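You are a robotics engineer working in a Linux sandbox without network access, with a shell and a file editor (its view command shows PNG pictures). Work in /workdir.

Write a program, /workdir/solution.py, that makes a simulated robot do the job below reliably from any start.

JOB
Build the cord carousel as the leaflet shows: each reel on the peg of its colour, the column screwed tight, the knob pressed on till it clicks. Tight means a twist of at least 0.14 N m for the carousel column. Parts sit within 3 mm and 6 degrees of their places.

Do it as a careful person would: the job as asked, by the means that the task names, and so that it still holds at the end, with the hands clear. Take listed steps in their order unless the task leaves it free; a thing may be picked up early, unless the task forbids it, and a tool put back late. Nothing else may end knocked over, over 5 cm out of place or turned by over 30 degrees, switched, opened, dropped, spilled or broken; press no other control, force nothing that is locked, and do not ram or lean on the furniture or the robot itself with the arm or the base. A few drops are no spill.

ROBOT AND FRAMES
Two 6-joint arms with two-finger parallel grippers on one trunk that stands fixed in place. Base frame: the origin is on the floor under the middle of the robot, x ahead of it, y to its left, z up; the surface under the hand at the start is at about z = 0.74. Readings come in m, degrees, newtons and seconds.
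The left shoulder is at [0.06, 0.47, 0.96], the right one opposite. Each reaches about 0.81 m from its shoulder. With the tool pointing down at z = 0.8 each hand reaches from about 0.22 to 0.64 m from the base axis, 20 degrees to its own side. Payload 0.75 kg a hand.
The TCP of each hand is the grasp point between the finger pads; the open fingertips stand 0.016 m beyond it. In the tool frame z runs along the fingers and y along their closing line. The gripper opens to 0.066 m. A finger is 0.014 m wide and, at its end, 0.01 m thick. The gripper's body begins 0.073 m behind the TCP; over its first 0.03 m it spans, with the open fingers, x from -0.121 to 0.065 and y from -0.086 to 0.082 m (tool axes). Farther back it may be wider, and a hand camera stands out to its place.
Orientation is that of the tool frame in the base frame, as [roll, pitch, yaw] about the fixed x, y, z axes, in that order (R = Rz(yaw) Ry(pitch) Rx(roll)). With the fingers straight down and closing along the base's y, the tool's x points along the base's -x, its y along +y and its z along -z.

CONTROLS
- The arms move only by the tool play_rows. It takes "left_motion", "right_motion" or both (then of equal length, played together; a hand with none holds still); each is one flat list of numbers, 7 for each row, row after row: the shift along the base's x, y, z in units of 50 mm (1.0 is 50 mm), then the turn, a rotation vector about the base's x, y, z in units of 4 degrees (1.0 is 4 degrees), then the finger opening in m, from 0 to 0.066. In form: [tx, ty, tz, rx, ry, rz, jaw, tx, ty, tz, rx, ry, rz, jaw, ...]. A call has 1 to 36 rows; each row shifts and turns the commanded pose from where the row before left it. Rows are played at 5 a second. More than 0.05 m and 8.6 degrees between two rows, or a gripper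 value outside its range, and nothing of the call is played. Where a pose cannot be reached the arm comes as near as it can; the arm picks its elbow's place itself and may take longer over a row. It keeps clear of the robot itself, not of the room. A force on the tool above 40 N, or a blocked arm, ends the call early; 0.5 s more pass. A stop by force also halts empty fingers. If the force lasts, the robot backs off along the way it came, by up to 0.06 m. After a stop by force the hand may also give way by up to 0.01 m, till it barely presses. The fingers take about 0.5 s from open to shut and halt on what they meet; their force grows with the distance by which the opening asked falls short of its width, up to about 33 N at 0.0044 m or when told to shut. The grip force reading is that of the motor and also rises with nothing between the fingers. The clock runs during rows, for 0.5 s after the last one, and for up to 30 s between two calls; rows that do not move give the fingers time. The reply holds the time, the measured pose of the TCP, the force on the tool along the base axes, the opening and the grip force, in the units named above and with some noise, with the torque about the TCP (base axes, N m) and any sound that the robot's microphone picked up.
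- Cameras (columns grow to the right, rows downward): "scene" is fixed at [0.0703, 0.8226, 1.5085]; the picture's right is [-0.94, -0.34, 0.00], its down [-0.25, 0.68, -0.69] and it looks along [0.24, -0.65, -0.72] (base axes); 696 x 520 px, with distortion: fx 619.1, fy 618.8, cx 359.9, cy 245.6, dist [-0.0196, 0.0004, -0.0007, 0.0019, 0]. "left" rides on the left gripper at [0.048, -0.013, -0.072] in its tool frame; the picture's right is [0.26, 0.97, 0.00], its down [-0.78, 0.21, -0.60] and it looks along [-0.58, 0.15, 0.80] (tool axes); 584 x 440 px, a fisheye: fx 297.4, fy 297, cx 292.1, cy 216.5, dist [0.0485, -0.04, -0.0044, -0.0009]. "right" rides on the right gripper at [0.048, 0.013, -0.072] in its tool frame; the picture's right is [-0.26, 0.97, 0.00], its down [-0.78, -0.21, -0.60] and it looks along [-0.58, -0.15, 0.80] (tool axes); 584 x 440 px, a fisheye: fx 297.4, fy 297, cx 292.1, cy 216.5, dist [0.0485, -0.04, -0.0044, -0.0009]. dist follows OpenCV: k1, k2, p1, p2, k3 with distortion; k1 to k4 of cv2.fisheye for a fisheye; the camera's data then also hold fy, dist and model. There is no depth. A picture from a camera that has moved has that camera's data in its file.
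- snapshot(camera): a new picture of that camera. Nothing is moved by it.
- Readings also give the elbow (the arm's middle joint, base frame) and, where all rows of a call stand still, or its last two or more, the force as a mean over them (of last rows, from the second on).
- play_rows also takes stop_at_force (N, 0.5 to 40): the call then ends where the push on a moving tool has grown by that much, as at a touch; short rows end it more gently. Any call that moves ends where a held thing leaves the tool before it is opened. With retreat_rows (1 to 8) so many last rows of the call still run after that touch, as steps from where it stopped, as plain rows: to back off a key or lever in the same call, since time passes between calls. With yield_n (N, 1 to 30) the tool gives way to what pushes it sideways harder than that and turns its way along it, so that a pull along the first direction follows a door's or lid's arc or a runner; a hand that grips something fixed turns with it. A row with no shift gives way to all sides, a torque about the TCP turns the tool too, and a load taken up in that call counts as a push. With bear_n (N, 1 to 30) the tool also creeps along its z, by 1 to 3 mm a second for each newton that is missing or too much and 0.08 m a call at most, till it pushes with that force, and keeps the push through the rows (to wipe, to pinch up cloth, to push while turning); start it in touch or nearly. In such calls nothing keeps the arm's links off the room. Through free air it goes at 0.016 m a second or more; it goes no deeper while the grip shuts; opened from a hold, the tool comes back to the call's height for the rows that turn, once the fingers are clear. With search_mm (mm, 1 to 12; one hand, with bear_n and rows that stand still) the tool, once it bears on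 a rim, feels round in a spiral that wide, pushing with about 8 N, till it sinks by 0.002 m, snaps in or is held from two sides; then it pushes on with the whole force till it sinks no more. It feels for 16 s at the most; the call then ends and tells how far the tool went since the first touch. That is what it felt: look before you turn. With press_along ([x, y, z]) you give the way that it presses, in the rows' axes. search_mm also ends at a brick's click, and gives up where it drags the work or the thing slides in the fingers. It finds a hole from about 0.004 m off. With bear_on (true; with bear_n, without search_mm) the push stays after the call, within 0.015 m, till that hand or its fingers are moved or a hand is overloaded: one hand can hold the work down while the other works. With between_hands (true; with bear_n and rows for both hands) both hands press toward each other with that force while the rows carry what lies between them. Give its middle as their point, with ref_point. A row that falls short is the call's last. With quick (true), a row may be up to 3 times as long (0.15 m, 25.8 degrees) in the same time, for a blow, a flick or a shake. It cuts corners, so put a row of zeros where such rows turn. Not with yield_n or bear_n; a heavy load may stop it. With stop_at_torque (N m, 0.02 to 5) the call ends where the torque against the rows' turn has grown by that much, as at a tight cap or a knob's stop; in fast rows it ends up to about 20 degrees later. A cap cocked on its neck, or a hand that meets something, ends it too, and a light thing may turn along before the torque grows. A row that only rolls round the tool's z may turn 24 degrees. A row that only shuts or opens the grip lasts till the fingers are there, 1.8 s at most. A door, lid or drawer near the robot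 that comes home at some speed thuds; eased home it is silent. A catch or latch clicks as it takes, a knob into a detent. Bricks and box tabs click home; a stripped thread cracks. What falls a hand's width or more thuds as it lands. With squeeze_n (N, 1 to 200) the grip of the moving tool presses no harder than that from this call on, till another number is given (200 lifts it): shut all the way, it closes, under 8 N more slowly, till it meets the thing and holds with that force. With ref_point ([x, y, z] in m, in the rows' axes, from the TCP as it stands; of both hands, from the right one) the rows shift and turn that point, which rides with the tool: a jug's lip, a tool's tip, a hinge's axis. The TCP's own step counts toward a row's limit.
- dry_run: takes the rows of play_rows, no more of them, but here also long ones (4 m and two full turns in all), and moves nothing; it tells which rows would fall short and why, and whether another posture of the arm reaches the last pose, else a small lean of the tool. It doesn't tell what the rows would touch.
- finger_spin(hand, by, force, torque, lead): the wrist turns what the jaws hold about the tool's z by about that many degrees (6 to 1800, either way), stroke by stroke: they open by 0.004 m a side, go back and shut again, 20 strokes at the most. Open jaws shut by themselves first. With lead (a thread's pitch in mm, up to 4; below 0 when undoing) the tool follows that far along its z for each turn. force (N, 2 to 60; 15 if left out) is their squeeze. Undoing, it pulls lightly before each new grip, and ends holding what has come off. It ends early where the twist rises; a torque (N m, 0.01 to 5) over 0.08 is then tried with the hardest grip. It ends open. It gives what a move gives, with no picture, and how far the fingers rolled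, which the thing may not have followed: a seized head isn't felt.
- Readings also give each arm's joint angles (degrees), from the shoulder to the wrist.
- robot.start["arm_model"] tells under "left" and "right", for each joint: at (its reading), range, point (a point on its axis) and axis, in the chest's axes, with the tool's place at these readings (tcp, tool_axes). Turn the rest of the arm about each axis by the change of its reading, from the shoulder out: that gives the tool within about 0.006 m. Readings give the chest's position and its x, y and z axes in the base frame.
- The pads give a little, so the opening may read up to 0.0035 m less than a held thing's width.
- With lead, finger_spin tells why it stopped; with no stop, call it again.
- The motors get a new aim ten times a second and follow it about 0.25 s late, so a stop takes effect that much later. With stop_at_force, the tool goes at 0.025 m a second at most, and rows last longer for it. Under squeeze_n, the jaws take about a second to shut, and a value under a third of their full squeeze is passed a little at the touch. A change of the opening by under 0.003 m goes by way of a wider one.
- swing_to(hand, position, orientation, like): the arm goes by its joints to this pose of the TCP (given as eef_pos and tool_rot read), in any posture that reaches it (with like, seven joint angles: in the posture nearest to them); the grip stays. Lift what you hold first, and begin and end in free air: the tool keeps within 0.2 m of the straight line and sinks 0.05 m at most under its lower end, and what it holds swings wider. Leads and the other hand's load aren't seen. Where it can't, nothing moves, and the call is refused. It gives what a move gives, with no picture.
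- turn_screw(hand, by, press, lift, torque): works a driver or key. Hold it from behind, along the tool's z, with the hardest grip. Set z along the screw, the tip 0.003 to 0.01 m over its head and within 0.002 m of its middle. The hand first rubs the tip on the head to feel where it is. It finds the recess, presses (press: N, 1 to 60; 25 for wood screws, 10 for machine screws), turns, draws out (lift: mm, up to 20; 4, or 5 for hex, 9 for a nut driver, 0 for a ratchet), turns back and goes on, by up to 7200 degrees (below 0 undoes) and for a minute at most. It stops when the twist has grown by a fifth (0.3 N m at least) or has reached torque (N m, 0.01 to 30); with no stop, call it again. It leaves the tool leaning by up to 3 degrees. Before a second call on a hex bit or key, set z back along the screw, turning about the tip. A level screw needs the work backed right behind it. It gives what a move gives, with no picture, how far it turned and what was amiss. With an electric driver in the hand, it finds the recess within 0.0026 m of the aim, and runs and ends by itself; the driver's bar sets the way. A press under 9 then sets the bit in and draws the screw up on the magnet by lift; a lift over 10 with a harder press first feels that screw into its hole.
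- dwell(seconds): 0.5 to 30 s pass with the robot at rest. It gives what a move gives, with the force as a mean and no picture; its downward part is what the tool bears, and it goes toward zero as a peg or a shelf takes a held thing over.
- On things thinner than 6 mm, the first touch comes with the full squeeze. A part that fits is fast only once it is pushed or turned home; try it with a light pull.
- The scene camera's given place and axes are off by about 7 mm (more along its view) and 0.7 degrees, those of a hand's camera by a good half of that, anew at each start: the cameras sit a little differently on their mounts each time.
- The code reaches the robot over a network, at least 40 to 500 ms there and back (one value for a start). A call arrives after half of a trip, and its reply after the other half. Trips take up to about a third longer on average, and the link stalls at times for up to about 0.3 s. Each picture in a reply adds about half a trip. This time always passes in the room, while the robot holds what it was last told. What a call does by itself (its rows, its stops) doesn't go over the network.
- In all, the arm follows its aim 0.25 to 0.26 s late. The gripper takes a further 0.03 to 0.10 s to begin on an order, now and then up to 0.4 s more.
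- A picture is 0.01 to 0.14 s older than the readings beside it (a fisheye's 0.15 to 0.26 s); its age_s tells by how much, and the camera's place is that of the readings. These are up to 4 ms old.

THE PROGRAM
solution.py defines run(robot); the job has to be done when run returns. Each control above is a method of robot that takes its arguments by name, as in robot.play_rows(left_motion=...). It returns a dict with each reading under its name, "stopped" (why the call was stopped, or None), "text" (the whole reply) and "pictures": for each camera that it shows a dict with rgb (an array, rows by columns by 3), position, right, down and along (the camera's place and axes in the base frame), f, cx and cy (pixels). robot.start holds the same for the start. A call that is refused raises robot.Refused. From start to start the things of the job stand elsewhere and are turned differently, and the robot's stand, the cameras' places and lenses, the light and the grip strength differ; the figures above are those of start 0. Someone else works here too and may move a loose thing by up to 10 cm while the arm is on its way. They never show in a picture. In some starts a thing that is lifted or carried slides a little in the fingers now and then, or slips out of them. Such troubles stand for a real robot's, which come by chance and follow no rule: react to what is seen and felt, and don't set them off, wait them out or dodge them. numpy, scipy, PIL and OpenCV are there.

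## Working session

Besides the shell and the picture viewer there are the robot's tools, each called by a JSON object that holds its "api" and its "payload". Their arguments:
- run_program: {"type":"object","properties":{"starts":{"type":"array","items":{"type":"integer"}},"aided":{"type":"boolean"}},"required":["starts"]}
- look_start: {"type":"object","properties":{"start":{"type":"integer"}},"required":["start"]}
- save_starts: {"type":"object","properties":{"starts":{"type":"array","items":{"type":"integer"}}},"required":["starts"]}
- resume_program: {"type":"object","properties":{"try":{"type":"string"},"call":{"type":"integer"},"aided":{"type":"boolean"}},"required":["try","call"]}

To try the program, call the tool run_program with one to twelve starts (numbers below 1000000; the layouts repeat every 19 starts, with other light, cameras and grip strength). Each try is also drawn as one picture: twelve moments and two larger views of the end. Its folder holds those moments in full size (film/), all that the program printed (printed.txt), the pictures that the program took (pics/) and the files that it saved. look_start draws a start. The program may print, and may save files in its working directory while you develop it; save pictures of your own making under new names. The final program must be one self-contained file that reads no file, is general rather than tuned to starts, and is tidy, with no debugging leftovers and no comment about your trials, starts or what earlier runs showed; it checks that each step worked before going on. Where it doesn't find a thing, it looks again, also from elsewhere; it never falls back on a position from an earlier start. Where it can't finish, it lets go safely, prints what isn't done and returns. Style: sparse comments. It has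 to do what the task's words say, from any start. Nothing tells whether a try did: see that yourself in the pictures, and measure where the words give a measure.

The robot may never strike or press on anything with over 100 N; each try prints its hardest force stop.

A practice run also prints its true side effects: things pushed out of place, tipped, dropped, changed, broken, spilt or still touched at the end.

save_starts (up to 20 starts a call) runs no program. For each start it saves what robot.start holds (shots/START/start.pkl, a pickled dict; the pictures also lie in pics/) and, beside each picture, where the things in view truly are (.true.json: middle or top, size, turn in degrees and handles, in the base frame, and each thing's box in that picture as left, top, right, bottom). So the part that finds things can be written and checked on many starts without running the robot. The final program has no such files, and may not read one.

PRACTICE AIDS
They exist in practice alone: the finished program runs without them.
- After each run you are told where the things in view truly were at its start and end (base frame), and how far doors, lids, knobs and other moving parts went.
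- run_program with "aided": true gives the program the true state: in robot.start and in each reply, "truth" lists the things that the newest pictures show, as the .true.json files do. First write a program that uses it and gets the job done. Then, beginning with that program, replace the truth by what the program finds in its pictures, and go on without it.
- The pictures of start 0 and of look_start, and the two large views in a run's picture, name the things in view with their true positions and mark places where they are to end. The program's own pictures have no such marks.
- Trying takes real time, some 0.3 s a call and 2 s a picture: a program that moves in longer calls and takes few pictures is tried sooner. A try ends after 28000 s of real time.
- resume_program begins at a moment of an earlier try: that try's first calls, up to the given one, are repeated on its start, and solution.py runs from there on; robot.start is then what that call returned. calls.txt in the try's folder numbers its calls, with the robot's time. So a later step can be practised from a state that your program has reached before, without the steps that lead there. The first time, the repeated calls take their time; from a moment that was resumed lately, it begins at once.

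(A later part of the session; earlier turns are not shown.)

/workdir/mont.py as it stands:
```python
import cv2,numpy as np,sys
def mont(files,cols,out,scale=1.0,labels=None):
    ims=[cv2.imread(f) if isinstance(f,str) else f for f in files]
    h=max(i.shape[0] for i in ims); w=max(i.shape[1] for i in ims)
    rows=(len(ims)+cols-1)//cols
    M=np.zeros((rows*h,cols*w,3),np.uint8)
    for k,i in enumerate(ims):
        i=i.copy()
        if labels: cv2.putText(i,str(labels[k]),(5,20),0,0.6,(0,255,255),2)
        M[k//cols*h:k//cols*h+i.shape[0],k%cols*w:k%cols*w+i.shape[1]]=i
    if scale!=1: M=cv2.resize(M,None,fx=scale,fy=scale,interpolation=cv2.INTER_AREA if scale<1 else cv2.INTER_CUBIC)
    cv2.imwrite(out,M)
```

View /workdir/v/a.png

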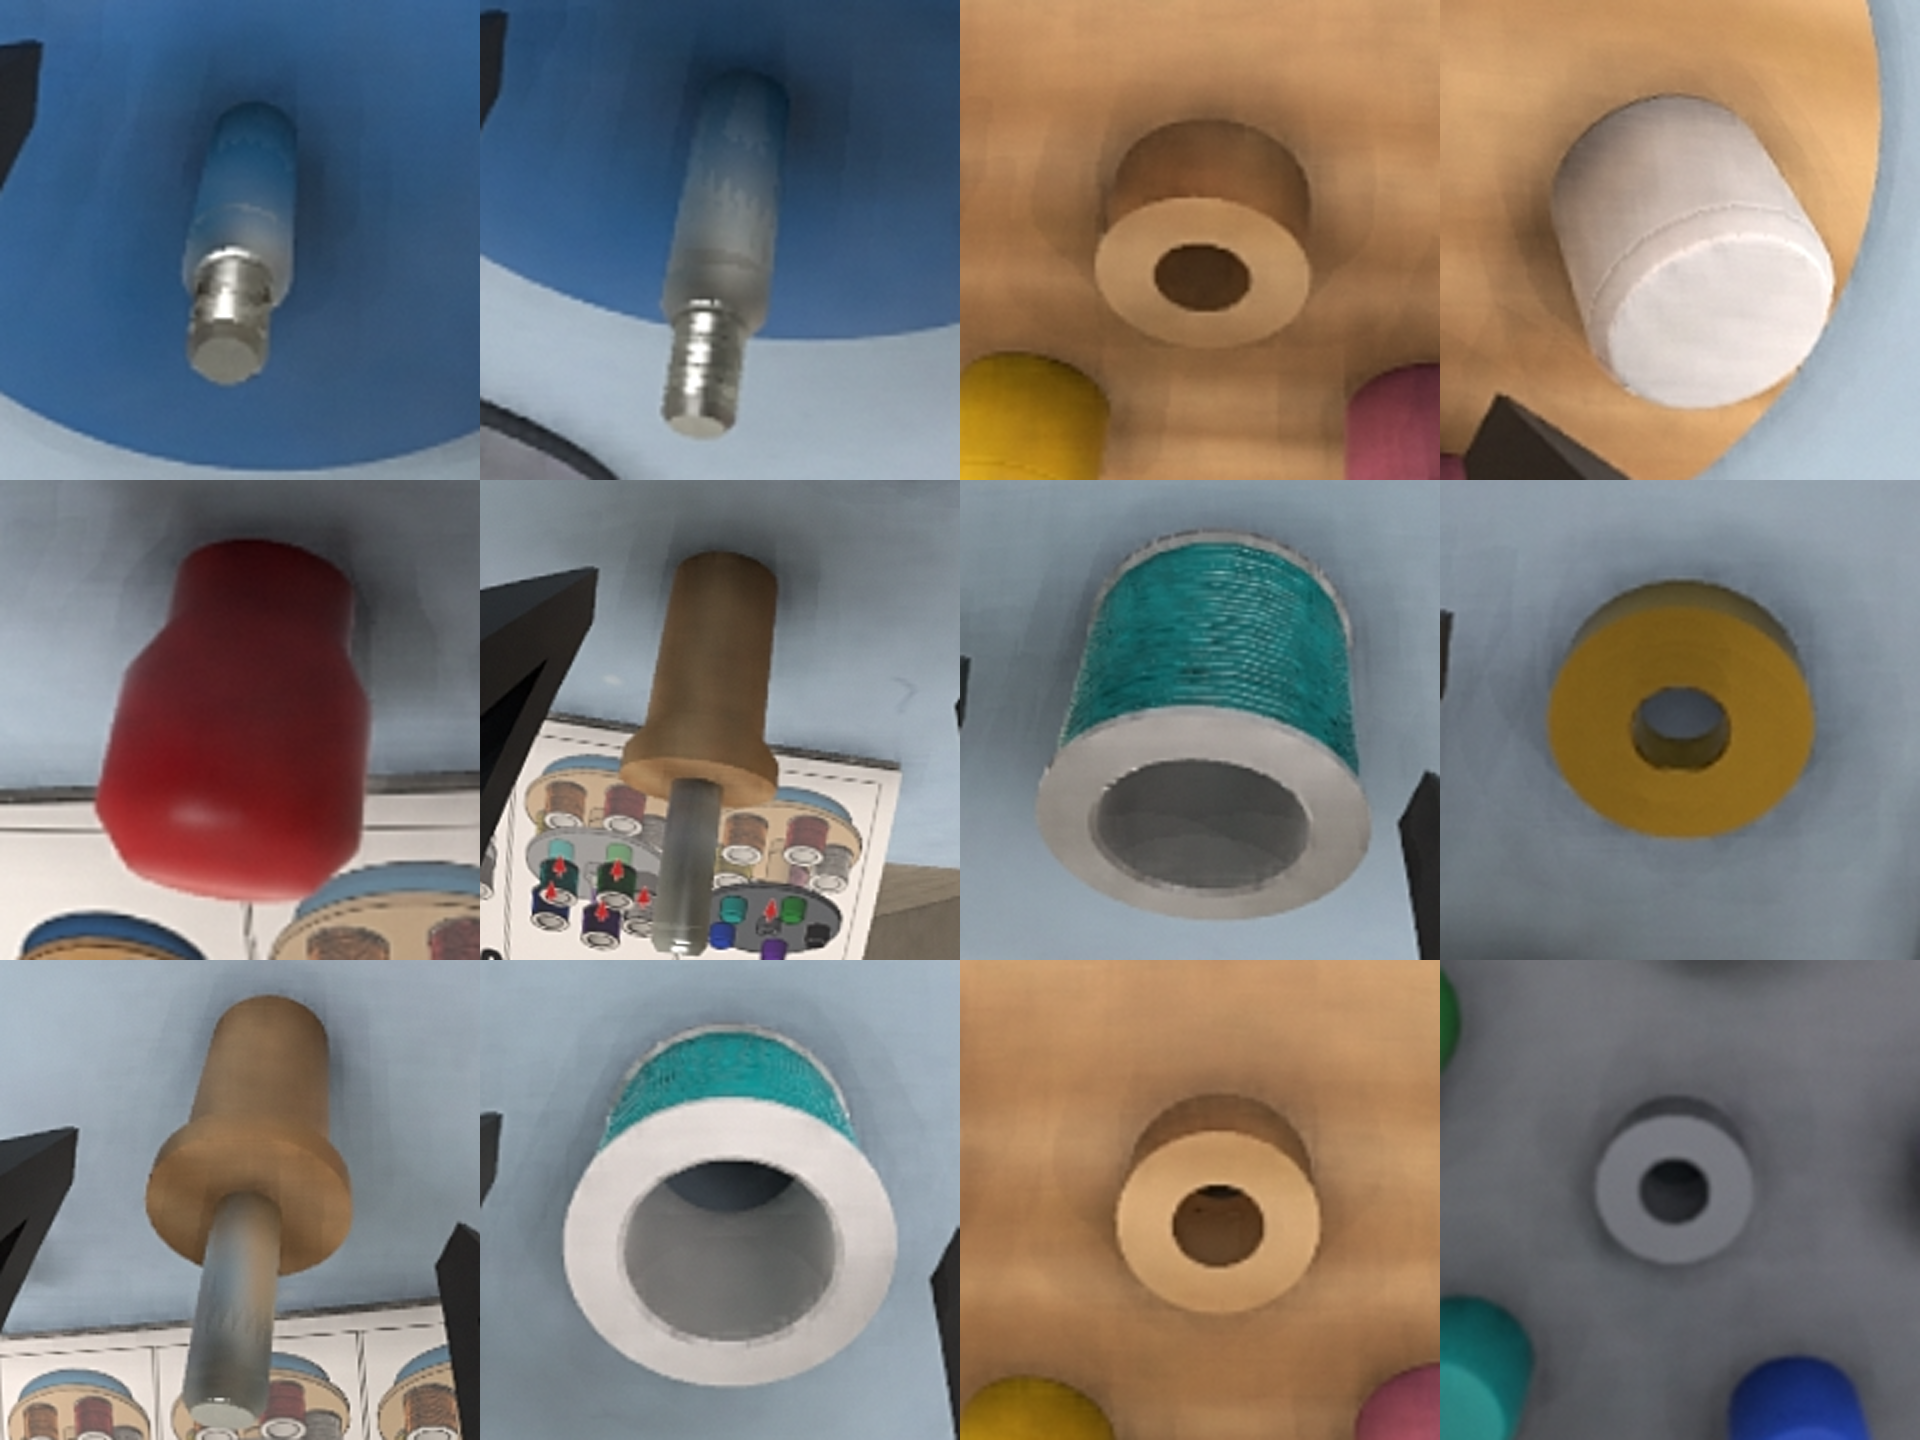

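```bash
cd /workdir; python3 -c "
from kin import *
import pickle
np.set_printoptions(precision=4,suppress=True,linewidth=200)
for s in range(0,19,3):
    d=pickle.load(open(f'shots/{s}/start.pkl','rb'))
    for side in ['left','right']:
        c=d['pictures'][side]; Q=Rot.from_euler('xyz',d[side+'_tool_rot'],degrees=True).as_matrix()
        print(s,side,Q.T@(c['position']-d[side+'_eef_pos']),Q.T@c['right'],Q.T@c['down'],Q.T@c['along'],c['f'],c['fy'],c['cx'],c['cy'],c['dist'])
"
python3 -c "
from mont import *
import pickle
L=[l for l in pickle.load(open('runs/003_start0/log.pkl','rb')) if l['tag'].startswith('snap')]
I=[list(l['rep']['pictures'].values())[0]['rgb'][:,:,::-1] for l in L]
g=lambda i:np.clip(255*(i/255.)**0.55,0,255).astype(np.uint8)
mont([g(I[k]) for k in (11,15,17,19)],2,'v/a.png',1.6)
"
```

```text
0 left [ 0.0481 -0.0126 -0.0719] [0.2553 0.9669 0.0015] [-0.7746  0.2055 -0.5981] [-0.5787  0.1516  0.8015] 297.4 297.0 292.1 216.5 [ 0.0485 -0.04   -0.0044 -0.0009]
0 right [ 0.0482  0.0131 -0.0724] [-0.2567  0.9665 -0.    ] [-0.775  -0.2058 -0.5976] [-0.5775 -0.1533  0.8018] 297.4 297.0 292.1 216.5 [ 0.0485 -0.04   -0.0044 -0.0009]
3 left [ 0.0481 -0.0129 -0.072 ] [0.2558 0.9668 0.0002] [-0.7766  0.2056 -0.5955] [-0.5758  0.1521  0.8033] 297.4 297.0 292.1 216.5 [ 0.0485 -0.04   -0.0044 -0.0009]
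3 right [ 0.0487  0.0133 -0.0722] [-0.2562  0.9667  0.0025] [-0.7767 -0.2044 -0.5958] [-0.5755 -0.1546  0.8032] 297.4 297.0 292.1 216.5 [ 0.0485 -0.04   -0.0044 -0.0009]
6 left [ 0.048  -0.0128 -0.0719] [0.2548 0.967  0.001 ] [-0.7759  0.2051 -0.5966] [-0.5771  0.1513  0.8026] 297.4 297.0 292.1 216.5 [ 0.0485 -0.04   -0.0044 -0.0009]
6 right [ 0.0484  0.0129 -0.0722] [-0.2576  0.9663  0.0002] [-0.7756 -0.2066 -0.5965] [-0.5764 -0.1538  0.8026] 297.4 297.0 292.1 216.5 [ 0.0485 -0.04   -0.0044 -0.0009]
9 left [ 0.0489 -0.0133 -0.072 ] [0.2549 0.967  0.0015] [-0.7761  0.2057 -0.5962] [-0.5767  0.1508  0.8028] 297.4 297.0 292.1 216.5 [ 0.0485 -0.04   -0.0044 -0.0009]
9 right [ 0.0481  0.0127 -0.0723] [-0.2568  0.9665  0.0015] [-0.776  -0.2052 -0.5963] [-0.576  -0.1543  0.8028] 297.4 297.0 292.1 216.5 [ 0.0485 -0.04   -0.0044 -0.0009]
12 left [ 0.0485 -0.013  -0.072 ] [0.2564 0.9666 0.0004] [-0.7764  0.2062 -0.5956] [-0.5758  0.1524  0.8032] 297.4 297.0 292.1 216.5 [ 0.0485 -0.04   -0.0044 -0.0009]
12 right [ 0.0482  0.0129 -0.0725] [-0.2562  0.9666  0.0009] [-0.7766 -0.2053 -0.5956] [-0.5756 -0.1532  0.8032] 297.4 297.0 292.1 216.5 [ 0.0485 -0.04   -0.0044 -0.0009]
15 left [ 0.0481 -0.0127 -0.0722] [0.2561 0.9666 0.0014] [-0.7752  0.2063 -0.5969] [-0.5772  0.1518  0.8023] 297.4 297.0 292.1 216.5 [ 0.0485 -0.04   -0.0044 -0.0009]
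15 right [ 0.0483  0.0126 -0.0722] [-0.2561  0.9667  0.0007] [-0.7747 -0.2049 -0.5984] [-0.5782 -0.1537  0.8013] 297.4 297.0 292.1 216.5 [ 0.0485 -0.04   -0.0044 -0.0009]
18 left [ 0.0481 -0.013  -0.072 ] [0.2557 0.9668 0.0002] [-0.7747  0.205  -0.5982] [-0.5783  0.1529  0.8014] 297.4 297.0 292.1 216.5 [ 0.0485 -0.04   -0.0044 -0.0009]
18 right [ 0.0484  0.013  -0.0725] [-0.2552  0.9669 -0.0018] [-0.7748 -0.2056 -0.598 ] [-0.5785 -0.1512  0.8015] 297.4 297.0 292.1 216.5 [ 0.0485 -0.04   -0.0044 -0.0009]
```

View /workdir/v/a.png

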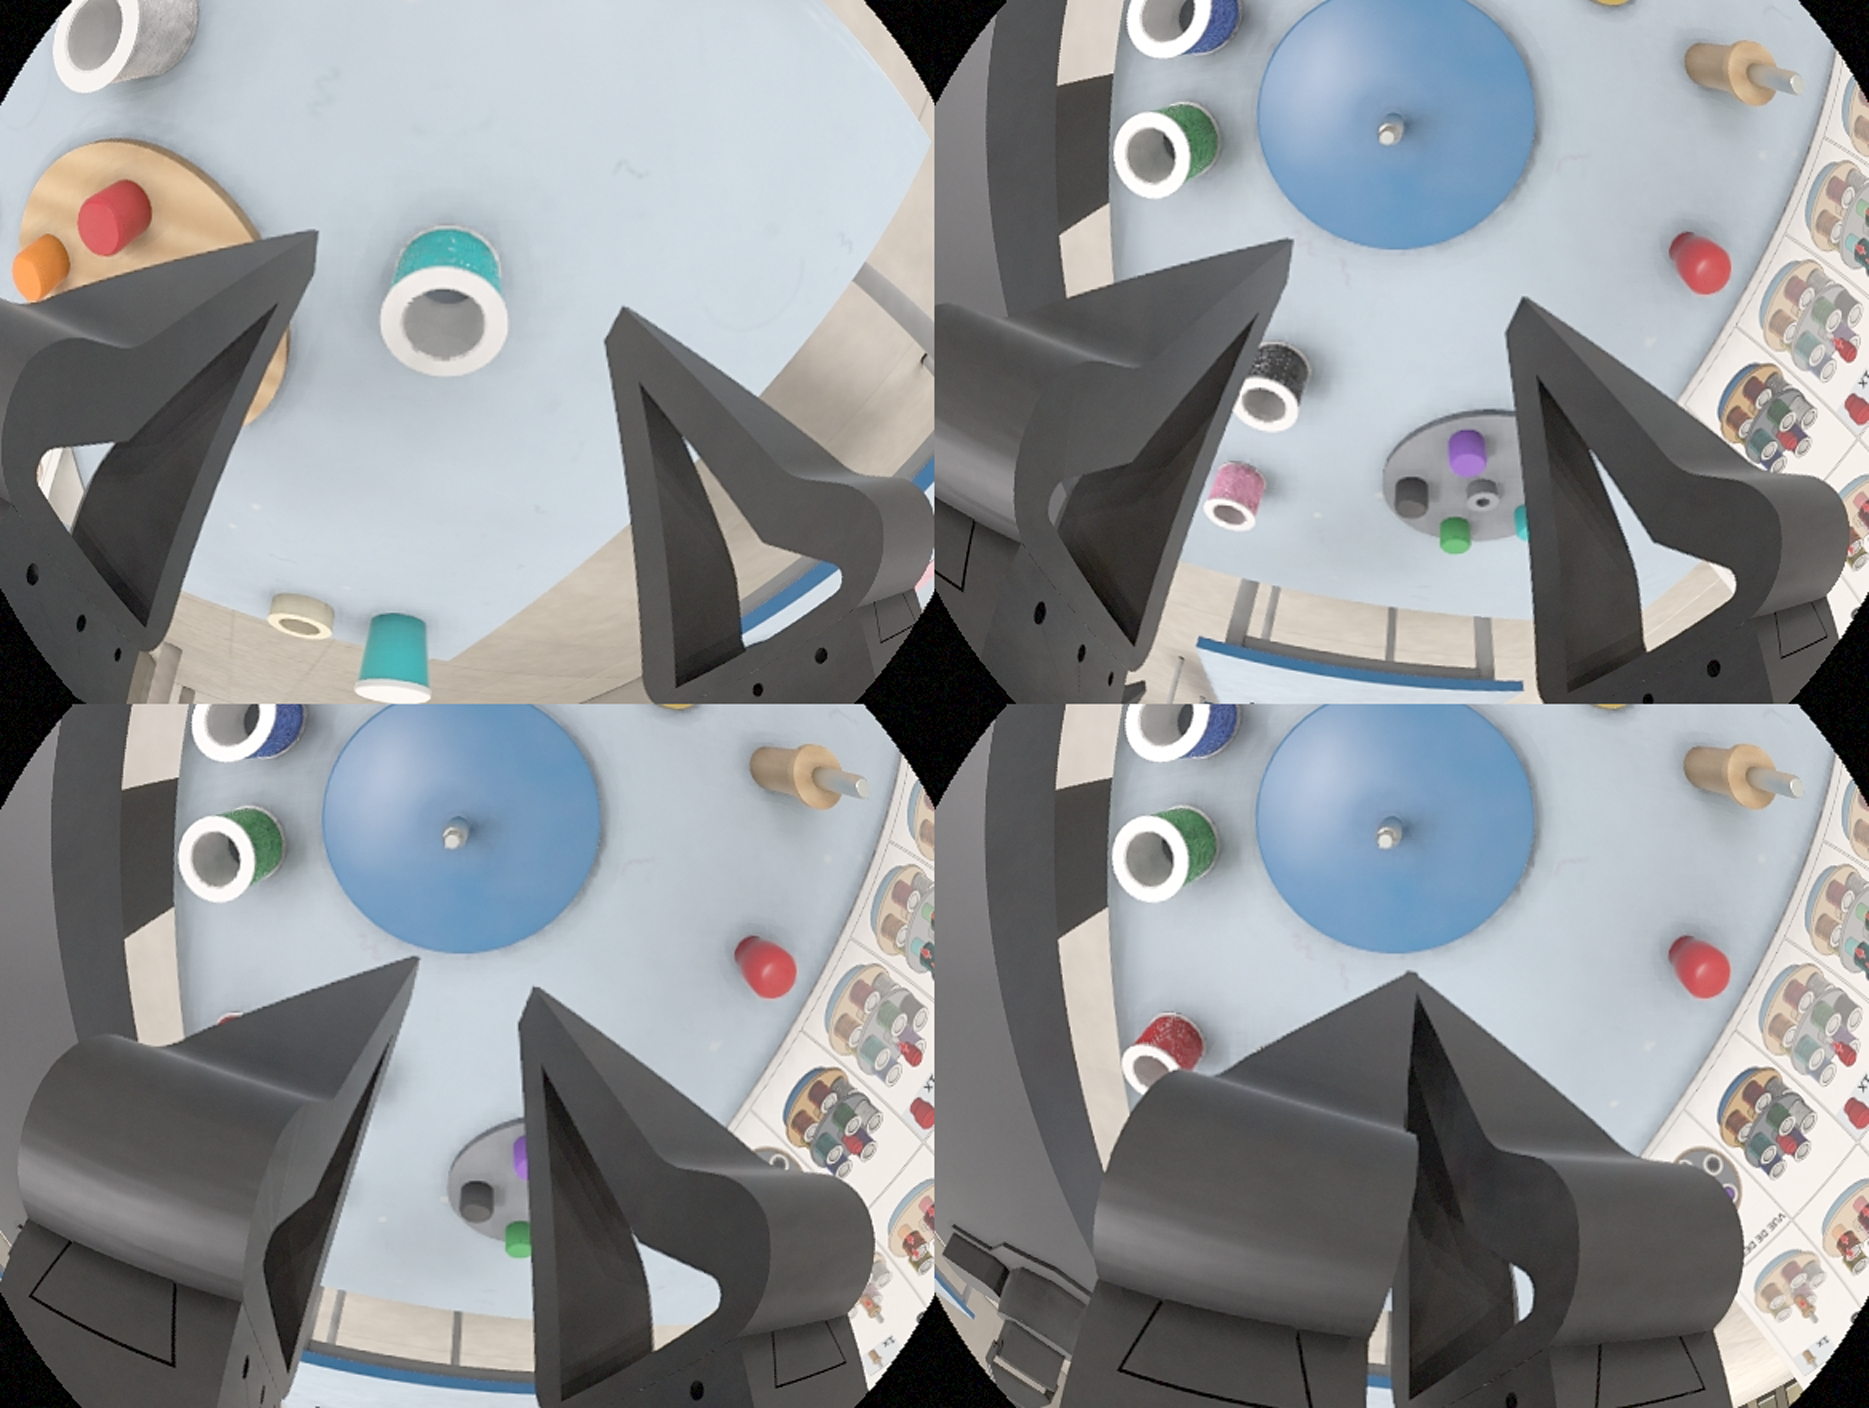

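```bash
cd /workdir; cat > geo.py <<'E'
import numpy as np, cv2, pickle
from kin import *
TABLE=0.74
G=dict(
 foot=[(78,0),(78,7),(76,9),(6,9),(6,52),(4,55),(4,68),(3,69),(0,69)],
 ring=[(18,0),(18,10),(6.5,10)],
 large=[(96,0),(96,8),(14,8),(14,24),(6.5,24)],
 small=[(90,0),(90,8),(14,8),(14,24),(5.5,24)],
 peg=[(14.5,8),(14.5,28),(12.5,34),(0,34)],
 reel=[(24.5,0),(24.5,1.5),(23.5,1.5),(23.5,44.5),(24.5,44.5),(24.5,46),(16,46)],
 column=[(13,0),(13,46),(18,48),(18,54),(5,54),(5,92),(4,94),(0,94)],
 knob=[(12,0),(12,14),(17,22),(17,34),(12,40),(0,42)],
)
G={k:np.array(v,float)/1000 for k,v in G.items()}
PEGR={'large':0.064,'small':0.060}
NAME={'carousel foot':'foot','thrust ring':'ring','large turntable':'large','small turntable':'small','satin cord reel':'reel','carousel column':'column','carousel knob':'knob'}
class View:
    def __init__(s,pic):
        s.rgb=pic['rgb']; s.im=pic['rgb'].astype(np.float32)
        s.f=np.array([pic['f'],pic['fy']]); s.c=np.array([pic['cx'],pic['cy']]); s.k=np.array(pic['dist'])
        R=np.array([pic['right'],pic['down'],pic['along']]).T
        u,_,vt=np.linalg.svd(R); s.R=u@vt; s.p=np.array(pic['position'],float)
        s.R0,s.p0=s.R.copy(),s.p.copy()
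    def pix(s,X):
        rho=np.hypot(X[...,0],X[...,1])+1e-12; t=np.arctan2(rho,X[...,2]); t2=np.minimum(t,1.2)**2; k=s.k
        d=t*(1+t2*(k[0]+t2*(k[1]+t2*(k[2]+t2*k[3]))))
        return X[...,:2]*(d/rho)[...,None]*s.f+s.c
    def project(s,P): return s.pix((P-s.p)@s.R)
    def ray(s,uv):
        m=(np.asarray(uv,float)-s.c)/s.f; d=np.linalg.norm(m,axis=-1)+1e-12; t=d.copy(); k=s.k
        for _ in range(8):
            t2=np.minimum(t,1.2)**2; t=d/(1+t2*(k[0]+t2*(k[1]+t2*(k[2]+t2*k[3]))))
        return np.concatenate([m*(np.sin(t)/d)[...,None],np.cos(t)[...,None]],-1)
def pieces(kind,pos,yaw):
    out=[(kind,np.array(pos,float))]
    if kind in PEGR:
        for k in range(5):
            a=np.radians(yaw+72*k); out.append(('peg',pos+PEGR[kind]*np.array([np.cos(a),np.sin(a),0])))
    return out
def contour(prof,c,step):
    """samples (segment, fraction, azimuth, is limb) seen from c (relative to the piece)"""
    out=[]; D=np.hypot(c[0],c[1]); a0=np.arctan2(c[1],c[0])
    d=np.diff(prof,axis=0); n=np.c_[d[:,1],-d[:,0]]; n/=np.linalg.norm(n,axis=1)[:,None]+1e-12
    face=lambda i,a,k:n[i,0]*(D*np.cos(a-a0)-prof[k,0])+n[i,1]*(c[2]-prof[k,1])
    for k,(r,z) in enumerate(prof):
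        if r<1e-4: continue
        m=int(np.clip(2*np.pi*r/step,12,160)); a=np.arange(m)*2*np.pi/m
        f=np.zeros(m,bool)
        if k>0: f|=face(k-1,a,k)>0
        if k<len(d): f|=face(k,a,k)>0
        for x in a[f]: out.append((min(k,len(d)-1),float(k==len(d)),x,0))
    for i in range(len(d)):
        if abs(n[i,0])<0.2: continue
        x=(prof[i,0]-n[i,1]/n[i,0]*(c[2]-prof[i,1]))/D
        if abs(x)>=1: continue
        m=max(1,int(np.linalg.norm(d[i])/step))
        for sg in (-1,1):
            for t in (np.arange(m)+.5)/m: out.append((i,t,a0+sg*np.arccos(x),1))
    return np.array(out)
def points(prof,S):
    i=S[:,0].astype(int); q=prof[i]+(prof[i+1]-prof[i])*S[:,1:2]
    return np.c_[q[:,0]*np.cos(S[:,2]),q[:,0]*np.sin(S[:,2]),q[:,1]]
def tangents(prof,S):
    i=S[:,0].astype(int); d=prof[i+1]-prof[i]; c,s=np.cos(S[:,2]),np.sin(S[:,2])
    T=np.where(S[:,3:4]>0,np.c_[d[:,0]*c,d[:,0]*s,d[:,1]],np.c_[-s,c,0*c]); return T/np.linalg.norm(T,axis=1)[:,None]
def hidden(P,c,prof,eps=3e-4):
    h=np.zeros(len(P),bool); v=c-P
    for (r0,z0),(r1,z1) in zip(prof[:-1],prof[1:]):
        if z1-z0<2*eps: continue
        ta,tb=(z0+eps-P[:,2])/v[:,2],(z1-eps-P[:,2])/v[:,2]
        lo,hi=np.maximum(np.minimum(ta,tb),0),np.minimum(np.maximum(ta,tb),1)
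        k=(r1-r0)/(z1-z0); a=r0-eps+k*(P[:,2]-z0); b=k*v[:,2]
        A=v[:,0]**2+v[:,1]**2-b*b; B=P[:,0]*v[:,0]+P[:,1]*v[:,1]-a*b; C=P[:,0]**2+P[:,1]**2-a*a
        f=lambda t:A*t*t+2*B*t+C
        tm=np.clip(-B/np.where(abs(A)<1e-12,1e-12,A),lo,np.maximum(lo,hi))
        h|=(hi>lo)&(np.minimum(f(tm),np.minimum(f(lo),f(hi)))<0)
    return h
def samples(v,things,px=5):
    allp=[(j,k,n,p) for j,t in enumerate(things) for k,(n,p) in enumerate(pieces(t['kind'],t['pos'],t['yaw']))]
    out=[]
    for j,k,n,p in allp:
        c=v.p-p; S=contour(G[n],c,px*np.linalg.norm(c)/300); P=points(G[n],S)+p
        X=(P-v.p)@v.R; uv=v.pix(X)
        ok=(X[:,2]>0.42*np.linalg.norm(X,axis=1))&(uv[:,0]>4)&(uv[:,0]<579)&(uv[:,1]>4)&(uv[:,1]<435)
        if ok.sum()<3: continue
        S,P=S[ok],P[ok]; h=np.zeros(len(P),bool)
        for j2,k2,n2,p2 in allp:
            if np.linalg.norm(p2-p)<0.3: h|=hidden(P-p2,v.p-p2,G[n2])
        S,P=S[~h],P[~h]
        if len(S): out.append((j,k,n,S,P,tangents(G[n],S)))
    return out
def things_of(truth):
    return [dict(kind=NAME[t['name']],pos=np.array(t['centre'][:2]+[t['foot_top_z'][0]]),yaw=t['yaw']) for t in truth if t['name'] in NAME]
def draw(v,things,sc=2,px=5):
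    im=cv2.resize(v.rgb[:,:,::-1],None,fx=sc,fy=sc,interpolation=cv2.INTER_CUBIC)
    for j,k,n,S,P,T in samples(v,things,px):
        for u in v.project(P): cv2.circle(im,tuple(np.round(((u+.5)*sc-.5)*16).astype(int)),16,(0,255,0) if k!=1 else (255,0,255),-1,cv2.LINE_AA,4)
    return im
E
python3 -c "
from geo import *
from mont import *
L=[l for l in pickle.load(open('runs/003_start0/log.pkl','rb')) if l['tag'].startswith('snap')]
L2=[l for l in pickle.load(open('runs/002_start0/log.pkl','rb')) if l['tag'].startswith('snap')]
print(L[0]['rep'].keys())
import json
T={}
for c in ['scene','left','right']:
    for t in json.load(open(f'shots/0/pics/000_{c}.true.json'))['things']: T[(t['name'],tuple(t['centre']))]=t
th=things_of(T.values())
mont([draw(View(list(l['rep']['pictures'].values())[0]),th) for l in [L2[0],L2[4],L[6],L[15]]],2,'v/a.png',.8)
"
```

```text
dict_keys(['stopped', 'text', 'taken', 'truth', 'pictures'])
```

View /workdir/v/a.png

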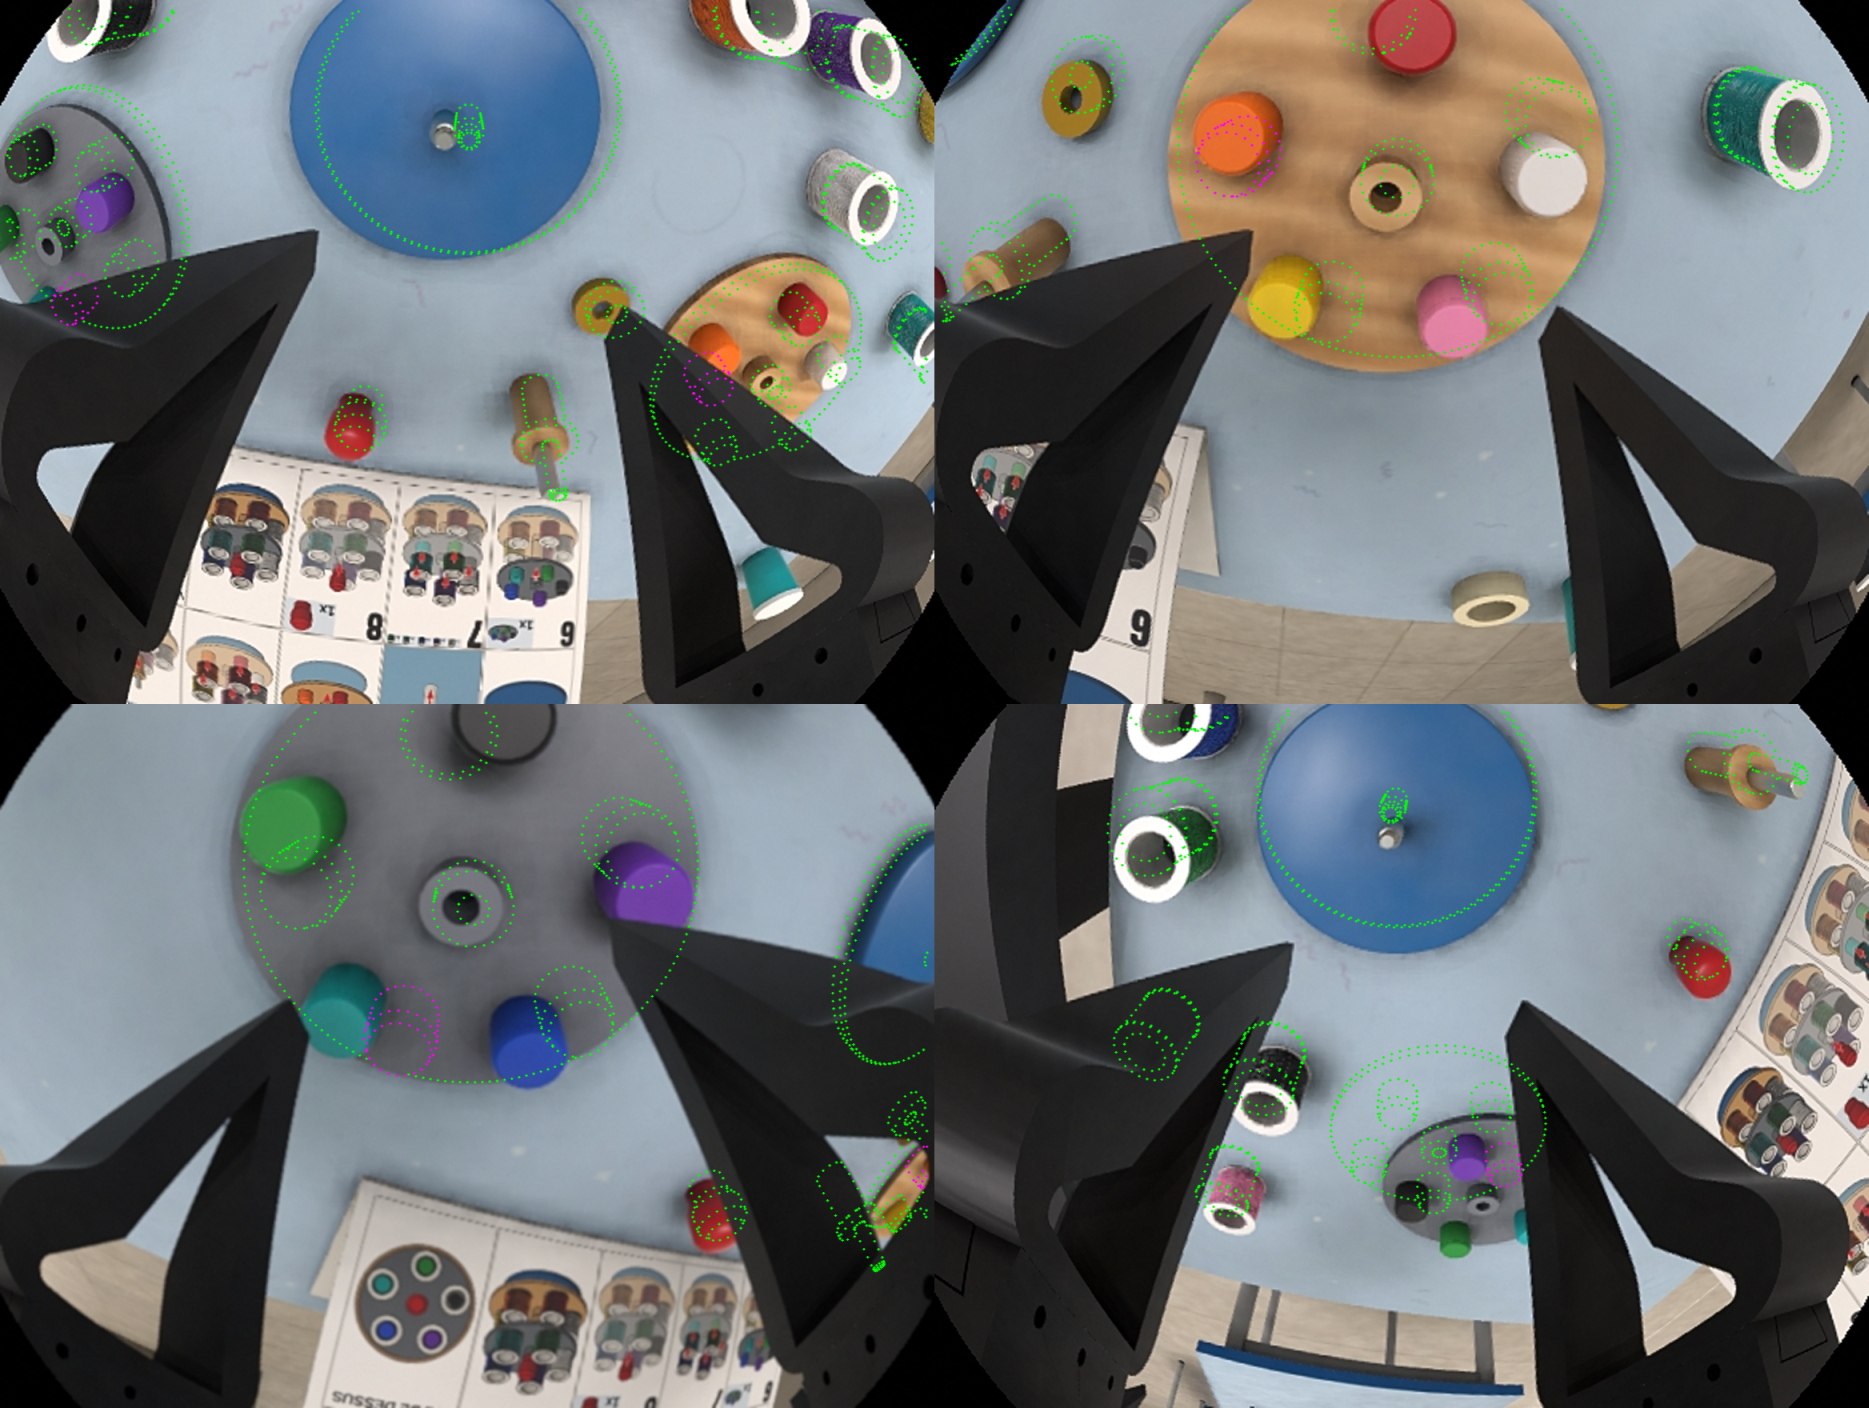

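```bash
cd /workdir; cat > ba.py <<'E'
from geo import *
import geo, json
from mont import mont
from scipy.optimize import least_squares
np.set_printoptions(precision=2,suppress=True,linewidth=200)
def fmask(v):
    g=cv2.GaussianBlur(v.im.max(2),(0,0),1); m=(g<62).astype(np.uint8)
    m=cv2.morphologyEx(m,cv2.MORPH_OPEN,np.ones((3,3),np.uint8))
    n,lab=cv2.connectedComponents(m); keep=np.unique(np.r_[lab[-1],lab[:,0],lab[:,-1],lab[0,:50],lab[0,-50:]]); keep=keep[keep>0]
    m=np.isin(lab,keep).astype(np.uint8); m=cv2.morphologyEx(m,cv2.MORPH_CLOSE,np.ones((45,45),np.uint8))
    return cv2.dilate(m,np.ones((9,9),np.uint8))>0
def edges(v,uv,n,rng,sig=None):
    st=0.5; s=np.arange(-rng-1.5,rng+1.51,st); t=np.c_[-n[:,1],n[:,0]]
    pr=0
    for o in (-1.2,0,1.2):
        q=(uv+o*t)[:,None]+s[None,:,None]*n[:,None]
        pr=pr+cv2.remap(v.im,q[...,0].astype(np.float32),q[...,1].astype(np.float32),cv2.INTER_CUBIC,borderMode=cv2.BORDER_REPLICATE)/3
    g=np.linalg.norm(pr[:,4:]+pr[:,3:-1]-pr[:,1:-3]-pr[:,:-4],axis=2)/3; s=s[2:-2]
    pk=(g[:,1:-1]>=g[:,2:])&(g[:,1:-1]>=g[:,:-2])
    sc=np.where(pk,np.sqrt(g[:,1:-1])*np.exp(-.5*(s[1:-1]/(sig or rng))**2),0)
    i=sc.argmax(1)+1; r=np.arange(len(uv)); a,b,c=g[r,i-1],g[r,i],g[r,i+1]
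    d=s[i]+st*np.clip(.5*(a-c)/np.minimum(a-2*b+c,-1e-6),-.5,.5)
    return d,np.where(sc.max(1)>0,b,0)
def gather(v,things,px=5):
    out=samples(v,things,px)
    if not out: return None
    P=np.vstack([o[4] for o in out]); T=np.vstack([o[5] for o in out]); S=np.vstack([o[3] for o in out])
    J=np.concatenate([[o[0]]*len(o[3]) for o in out]); K=np.concatenate([[o[1]]*len(o[3]) for o in out]); N=np.concatenate([[o[2]]*len(o[3]) for o in out])
    uv=v.project(P); t=v.project(P+1e-4*T)-uv; t/=np.linalg.norm(t,axis=1)[:,None]; n=np.c_[t[:,1],-t[:,0]]
    ok=~v.mask[uv[:,1].astype(int),uv[:,0].astype(int)]
    return {k:x[ok] for k,x in dict(P=P,S=S,J=J,K=K,N=N,uv=uv,n=n).items()}
def coarse(v,things):
    D=gather(v,things,7); im=cv2.GaussianBlur(v.im,(0,0),1.5)
    gx,gy=cv2.Sobel(im,-1,1,0)/8,cv2.Sobel(im,-1,0,1)/8
    A,B,C=(gx*gx).sum(2),(gx*gy).sum(2),(gy*gy).sum(2); m=A+C; w=1/(m+30); w[v.mask]=0
    c2,s2=(A-C)*w,2*B*w; n=D['n']; nc,ns=n[:,0]**2-n[:,1]**2,2*n[:,0]*n[:,1]
    best=[]
    X0=(D['P']-v.p)@v.R
    rng=np.random.default_rng(0)
    def score(x):
        X=(X0[None]-x[:,None,3:])@Rot.from_rotvec(x[:,:3]).as_matrix(); u=np.round(v.pix(X)).astype(int)
        a,b=np.clip(u[...,1],0,439),np.clip(u[...,0],0,583)
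        return (c2[a,b]*nc+s2[a,b]*ns).mean(1)
    sd=np.array([.04]*3+[.006]*3); x=rng.normal(size=(3000,6))*sd
    for it in range(8):
        s=np.concatenate([score(x[i:i+200]) for i in range(0,len(x),200)]); e=x[np.argsort(-s)[:25]]
        x=np.vstack([e,np.repeat(e,24,0)+rng.normal(size=(600,6))*sd*.35*.75**it])
    x=e[0]; v.p=v.p+v.R@x[3:]; v.R=v.R@Rot.from_rotvec(x[:3]).as_matrix()
def refine(v,things,rngs=(5,3,2,2)):
    for r in rngs:
        D=gather(v,things); d,g=edges(v,D['uv'],D['n'],r); ok=g>6
        X=(D['P']-v.p)@v.R
        f=lambda x:(((v.pix((X-x[3:])@Rot.from_rotvec(x[:3]).as_matrix())-D['uv'])*D['n']).sum(1)-d)[ok]
        x=least_squares(f,np.zeros(6),loss='cauchy',f_scale=r/4,x_scale=[1,1,1,.2,.2,.2]).x
        v.p=v.p+v.R@x[3:]; v.R=v.R@Rot.from_rotvec(x[:3]).as_matrix()
    return np.median(abs(f(x))),ok.sum()
def start_things(s):
    T={}
    for c in ['scene','left','right']:
        for t in json.load(open(f'shots/{s}/pics/000_{c}.true.json'))['things']: T[(t['name'],tuple(t['centre']))]=t
    th=things_of(T.values())
    for t in th: t['yaw']-=90
    return th
def load(run):
    out=[];last=None
    for l in pickle.load(open(f'runs/{run}/log.pkl','rb')):
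        if not l['tag'].startswith('snap'): last=l['rep']; continue
        c,p=list(l['rep']['pictures'].items())[0]
        if c=='scene': continue
        v=View(p); v.mask=fmask(v); v.side=c; v.rep=last; v.tag=l['tag']; v.truth=l['rep']['truth']; out.append(v)
    return out
if __name__=='__main__':
    V=load('002_start0')+load('003_start0')
    th=start_things(0)
    for i,v in enumerate(V):
        v.moved=i>=13+7
        v.things=[dict(t) for t in th]
        if v.moved:
            for t in v.things:
                if t['kind']=='small': t['pos']=np.array([0.532,-0.161,.74])
        coarse(v,v.things); r=refine(v,v.things)
        print(i,v.tag,v.side,r,'dp',(v.p-v.p0)*1000,'dr',Rot.from_matrix(v.R@v.R0.T).as_rotvec(degrees=True))
    pickle.dump(V,open('V.pkl','wb'))
    mont([draw(V[i],V[i].things) for i in (14,16,18,23)],2,'v/a.png',.8)
E
time python3 ba.py
```

```text
0 snap foot left (np.float64(0.4758582604967204), np.int64(1103)) dp [ 0.89  3.88 -0.45] dr [ 1.92  1.08 -1.35]
1 snap foot2 left (np.float64(0.6511489771341264), np.int64(704)) dp [-3.85  1.09 -8.16] dr [ 2.82 -0.47 -1.51]
2 snap ring left (np.float64(0.49929005370070767), np.int64(744)) dp [-0.38  1.85 -1.67] dr [ 1.87  1.59 -1.53]
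3 snap ring2 left (np.float64(0.5178245456220173), np.int64(501)) dp [0.95 1.77 0.23] dr [ 1.59  2.21 -1.51]
4 snap large left (np.float64(0.3629790163395306), np.int64(675)) dp [-0.46  2.24  0.59] dr [ 0.63  2.12 -1.49]
5 snap large2 left (np.float64(0.3635797368513972), np.int64(554)) dp [-1.15  1.91  0.25] dr [ 0.6   1.9  -1.58]
6 snap reel left (np.float64(0.3875615595969726), np.int64(843)) dp [-0.04  2.21  0.22] dr [ 1.03  1.97 -1.64]
7 snap col left (np.float64(0.35264383396895826), np.int64(580)) dp [-0.42  2.24 -0.51] dr [ 1.57  1.57 -1.37]
8 snap col2 left (np.float64(0.39992406057611873), np.int64(486)) dp [ 3.69  4.06 -3.35] dr [ 2.53  0.23 -0.54]
9 snap knob left (np.float64(0.2583438293599367), np.int64(190)) dp [ 6.11 -0.18  1.06] dr [ 1.99  0.49 -0.84]
10 snap leaf left (np.float64(0.34163693467859607), np.int64(633)) dp [-6.42  7.14 -2.39] dr [ 1.64  1.41 -0.99]
11 snap leaf left (np.float64(0.43209198102952073), np.int64(594)) dp [-0.72  2.63  1.23] dr [ 1.17  1.33 -1.28]
12 snap leaf left (np.float64(0.48443676194232443), np.int64(601)) dp [-0.56  1.65  0.09] dr [ 0.88  2.01 -1.36]
13 snap foot left (np.float64(0.7286087024682324), np.int64(531)) dp [ 0.97  7.55 -7.06] dr [ 0.57  0.39 -1.7 ]
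14 snap foot left (np.float64(0.818218612113261), np.int64(477)) dp [ 1.21  6.84 -9.66] dr [ 0.78  0.33 -1.85]
15 snap big left (np.float64(0.3890572808617102), np.int64(505)) dp [-0.41  2.14  0.46] dr [ 0.55  2.18 -1.71]
16 snap big left (np.float64(0.333572517745957), np.int64(473)) dp [-0.46  1.46 -2.72] dr [ 0.78  1.91 -1.8 ]
17 snap knob left (np.float64(0.5732877424673888), np.int64(92)) dp [ 2.25  2.96 -4.98] dr [ 0.23  2.73 -0.04]
18 snap knob left (np.float64(0.5574406542473322), np.int64(79)) dp [-0.27 -1.91 -4.63] dr [2.5  1.   0.58]
19 snap small right (np.float64(0.6110370756283043), np.int64(395)) dp [  3.5    6.94 -12.2 ] dr [-0.65  0.08  0.75]
20 snap small right (np.float64(0.5423677566822633), np.int64(343)) dp [ 5.09  7.68 -9.37] dr [-1.21 -0.23 -0.02]
21 snap small right (np.float64(0.7110785103964594), np.int64(262)) dp [ 4.11  5.09 -3.6 ] dr [-0.29  0.18  1.37]
22 snap col left (np.float64(0.42323256960700006), np.int64(420)) dp [ 0.43  3.01 -1.11] dr [ 1.7   1.79 -1.4 ]
23 snap col left (np.float64(0.41347163100870366), np.int64(241)) dp [ 0.62  3.31 -4.87] dr [ 1.87  1.37 -1.76]
24 snap reel left (np.float64(0.38731432146463707), np.int64(422)) dp [ 1.44 -0.71  1.96] dr [-0.11  2.98 -1.65]
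25 snap reel left (np.float64(0.3651905805306024), np.int64(309)) dp [ 1.13 -1.27  1.35] dr [-0.13  3.2  -1.7 ]
26 snap reel left (np.float64(0.5510707038783565), np.int64(341)) dp [ 0.61 -1.68 -0.95] dr [ 0.02  3.01 -1.95]
27 snap grip y right (np.float64(0.4210973349342302), np.int64(1119)) dp [ 0.75  7.32 -0.67] dr [-0.76 -0.58  0.85]
28 snap jaw0.049 left (np.float64(0.5284155610771786), np.int64(822)) dp [5.19 6.36 0.02] dr [ 1.61  1.61 -1.21]
29 snap jaw0.036 left (np.float64(0.5804787923104252), np.int64(741)) dp [ 5.35  6.39 -0.15] dr [ 1.62  1.65 -1.2 ]
30 snap jaw0.024 left (np.float64(0.6566781744114528), np.int64(615)) dp [ 3.23  6.56 -1.7 ] dr [ 1.58  1.13 -1.21]
31 snap jaw0.012 left (np.float64(0.6766103792301272), np.int64(613)) dp [ 1.8   6.97 -2.44] dr [ 1.54  0.84 -1.25]
32 snap jaw0 left (np.float64(0.6246685660678548), np.int64(619)) dp [ 5.73  2.16 -0.03] dr [ 2.64  1.76 -1.19]
33 snap grip shut right (np.float64(0.4117845389172484), np.int64(1106)) dp [ 0.77  7.25 -0.56] dr [-0.76 -0.56  0.86]
real	0m35.743s
user	0m31.280s
sys	0m4.482s
```

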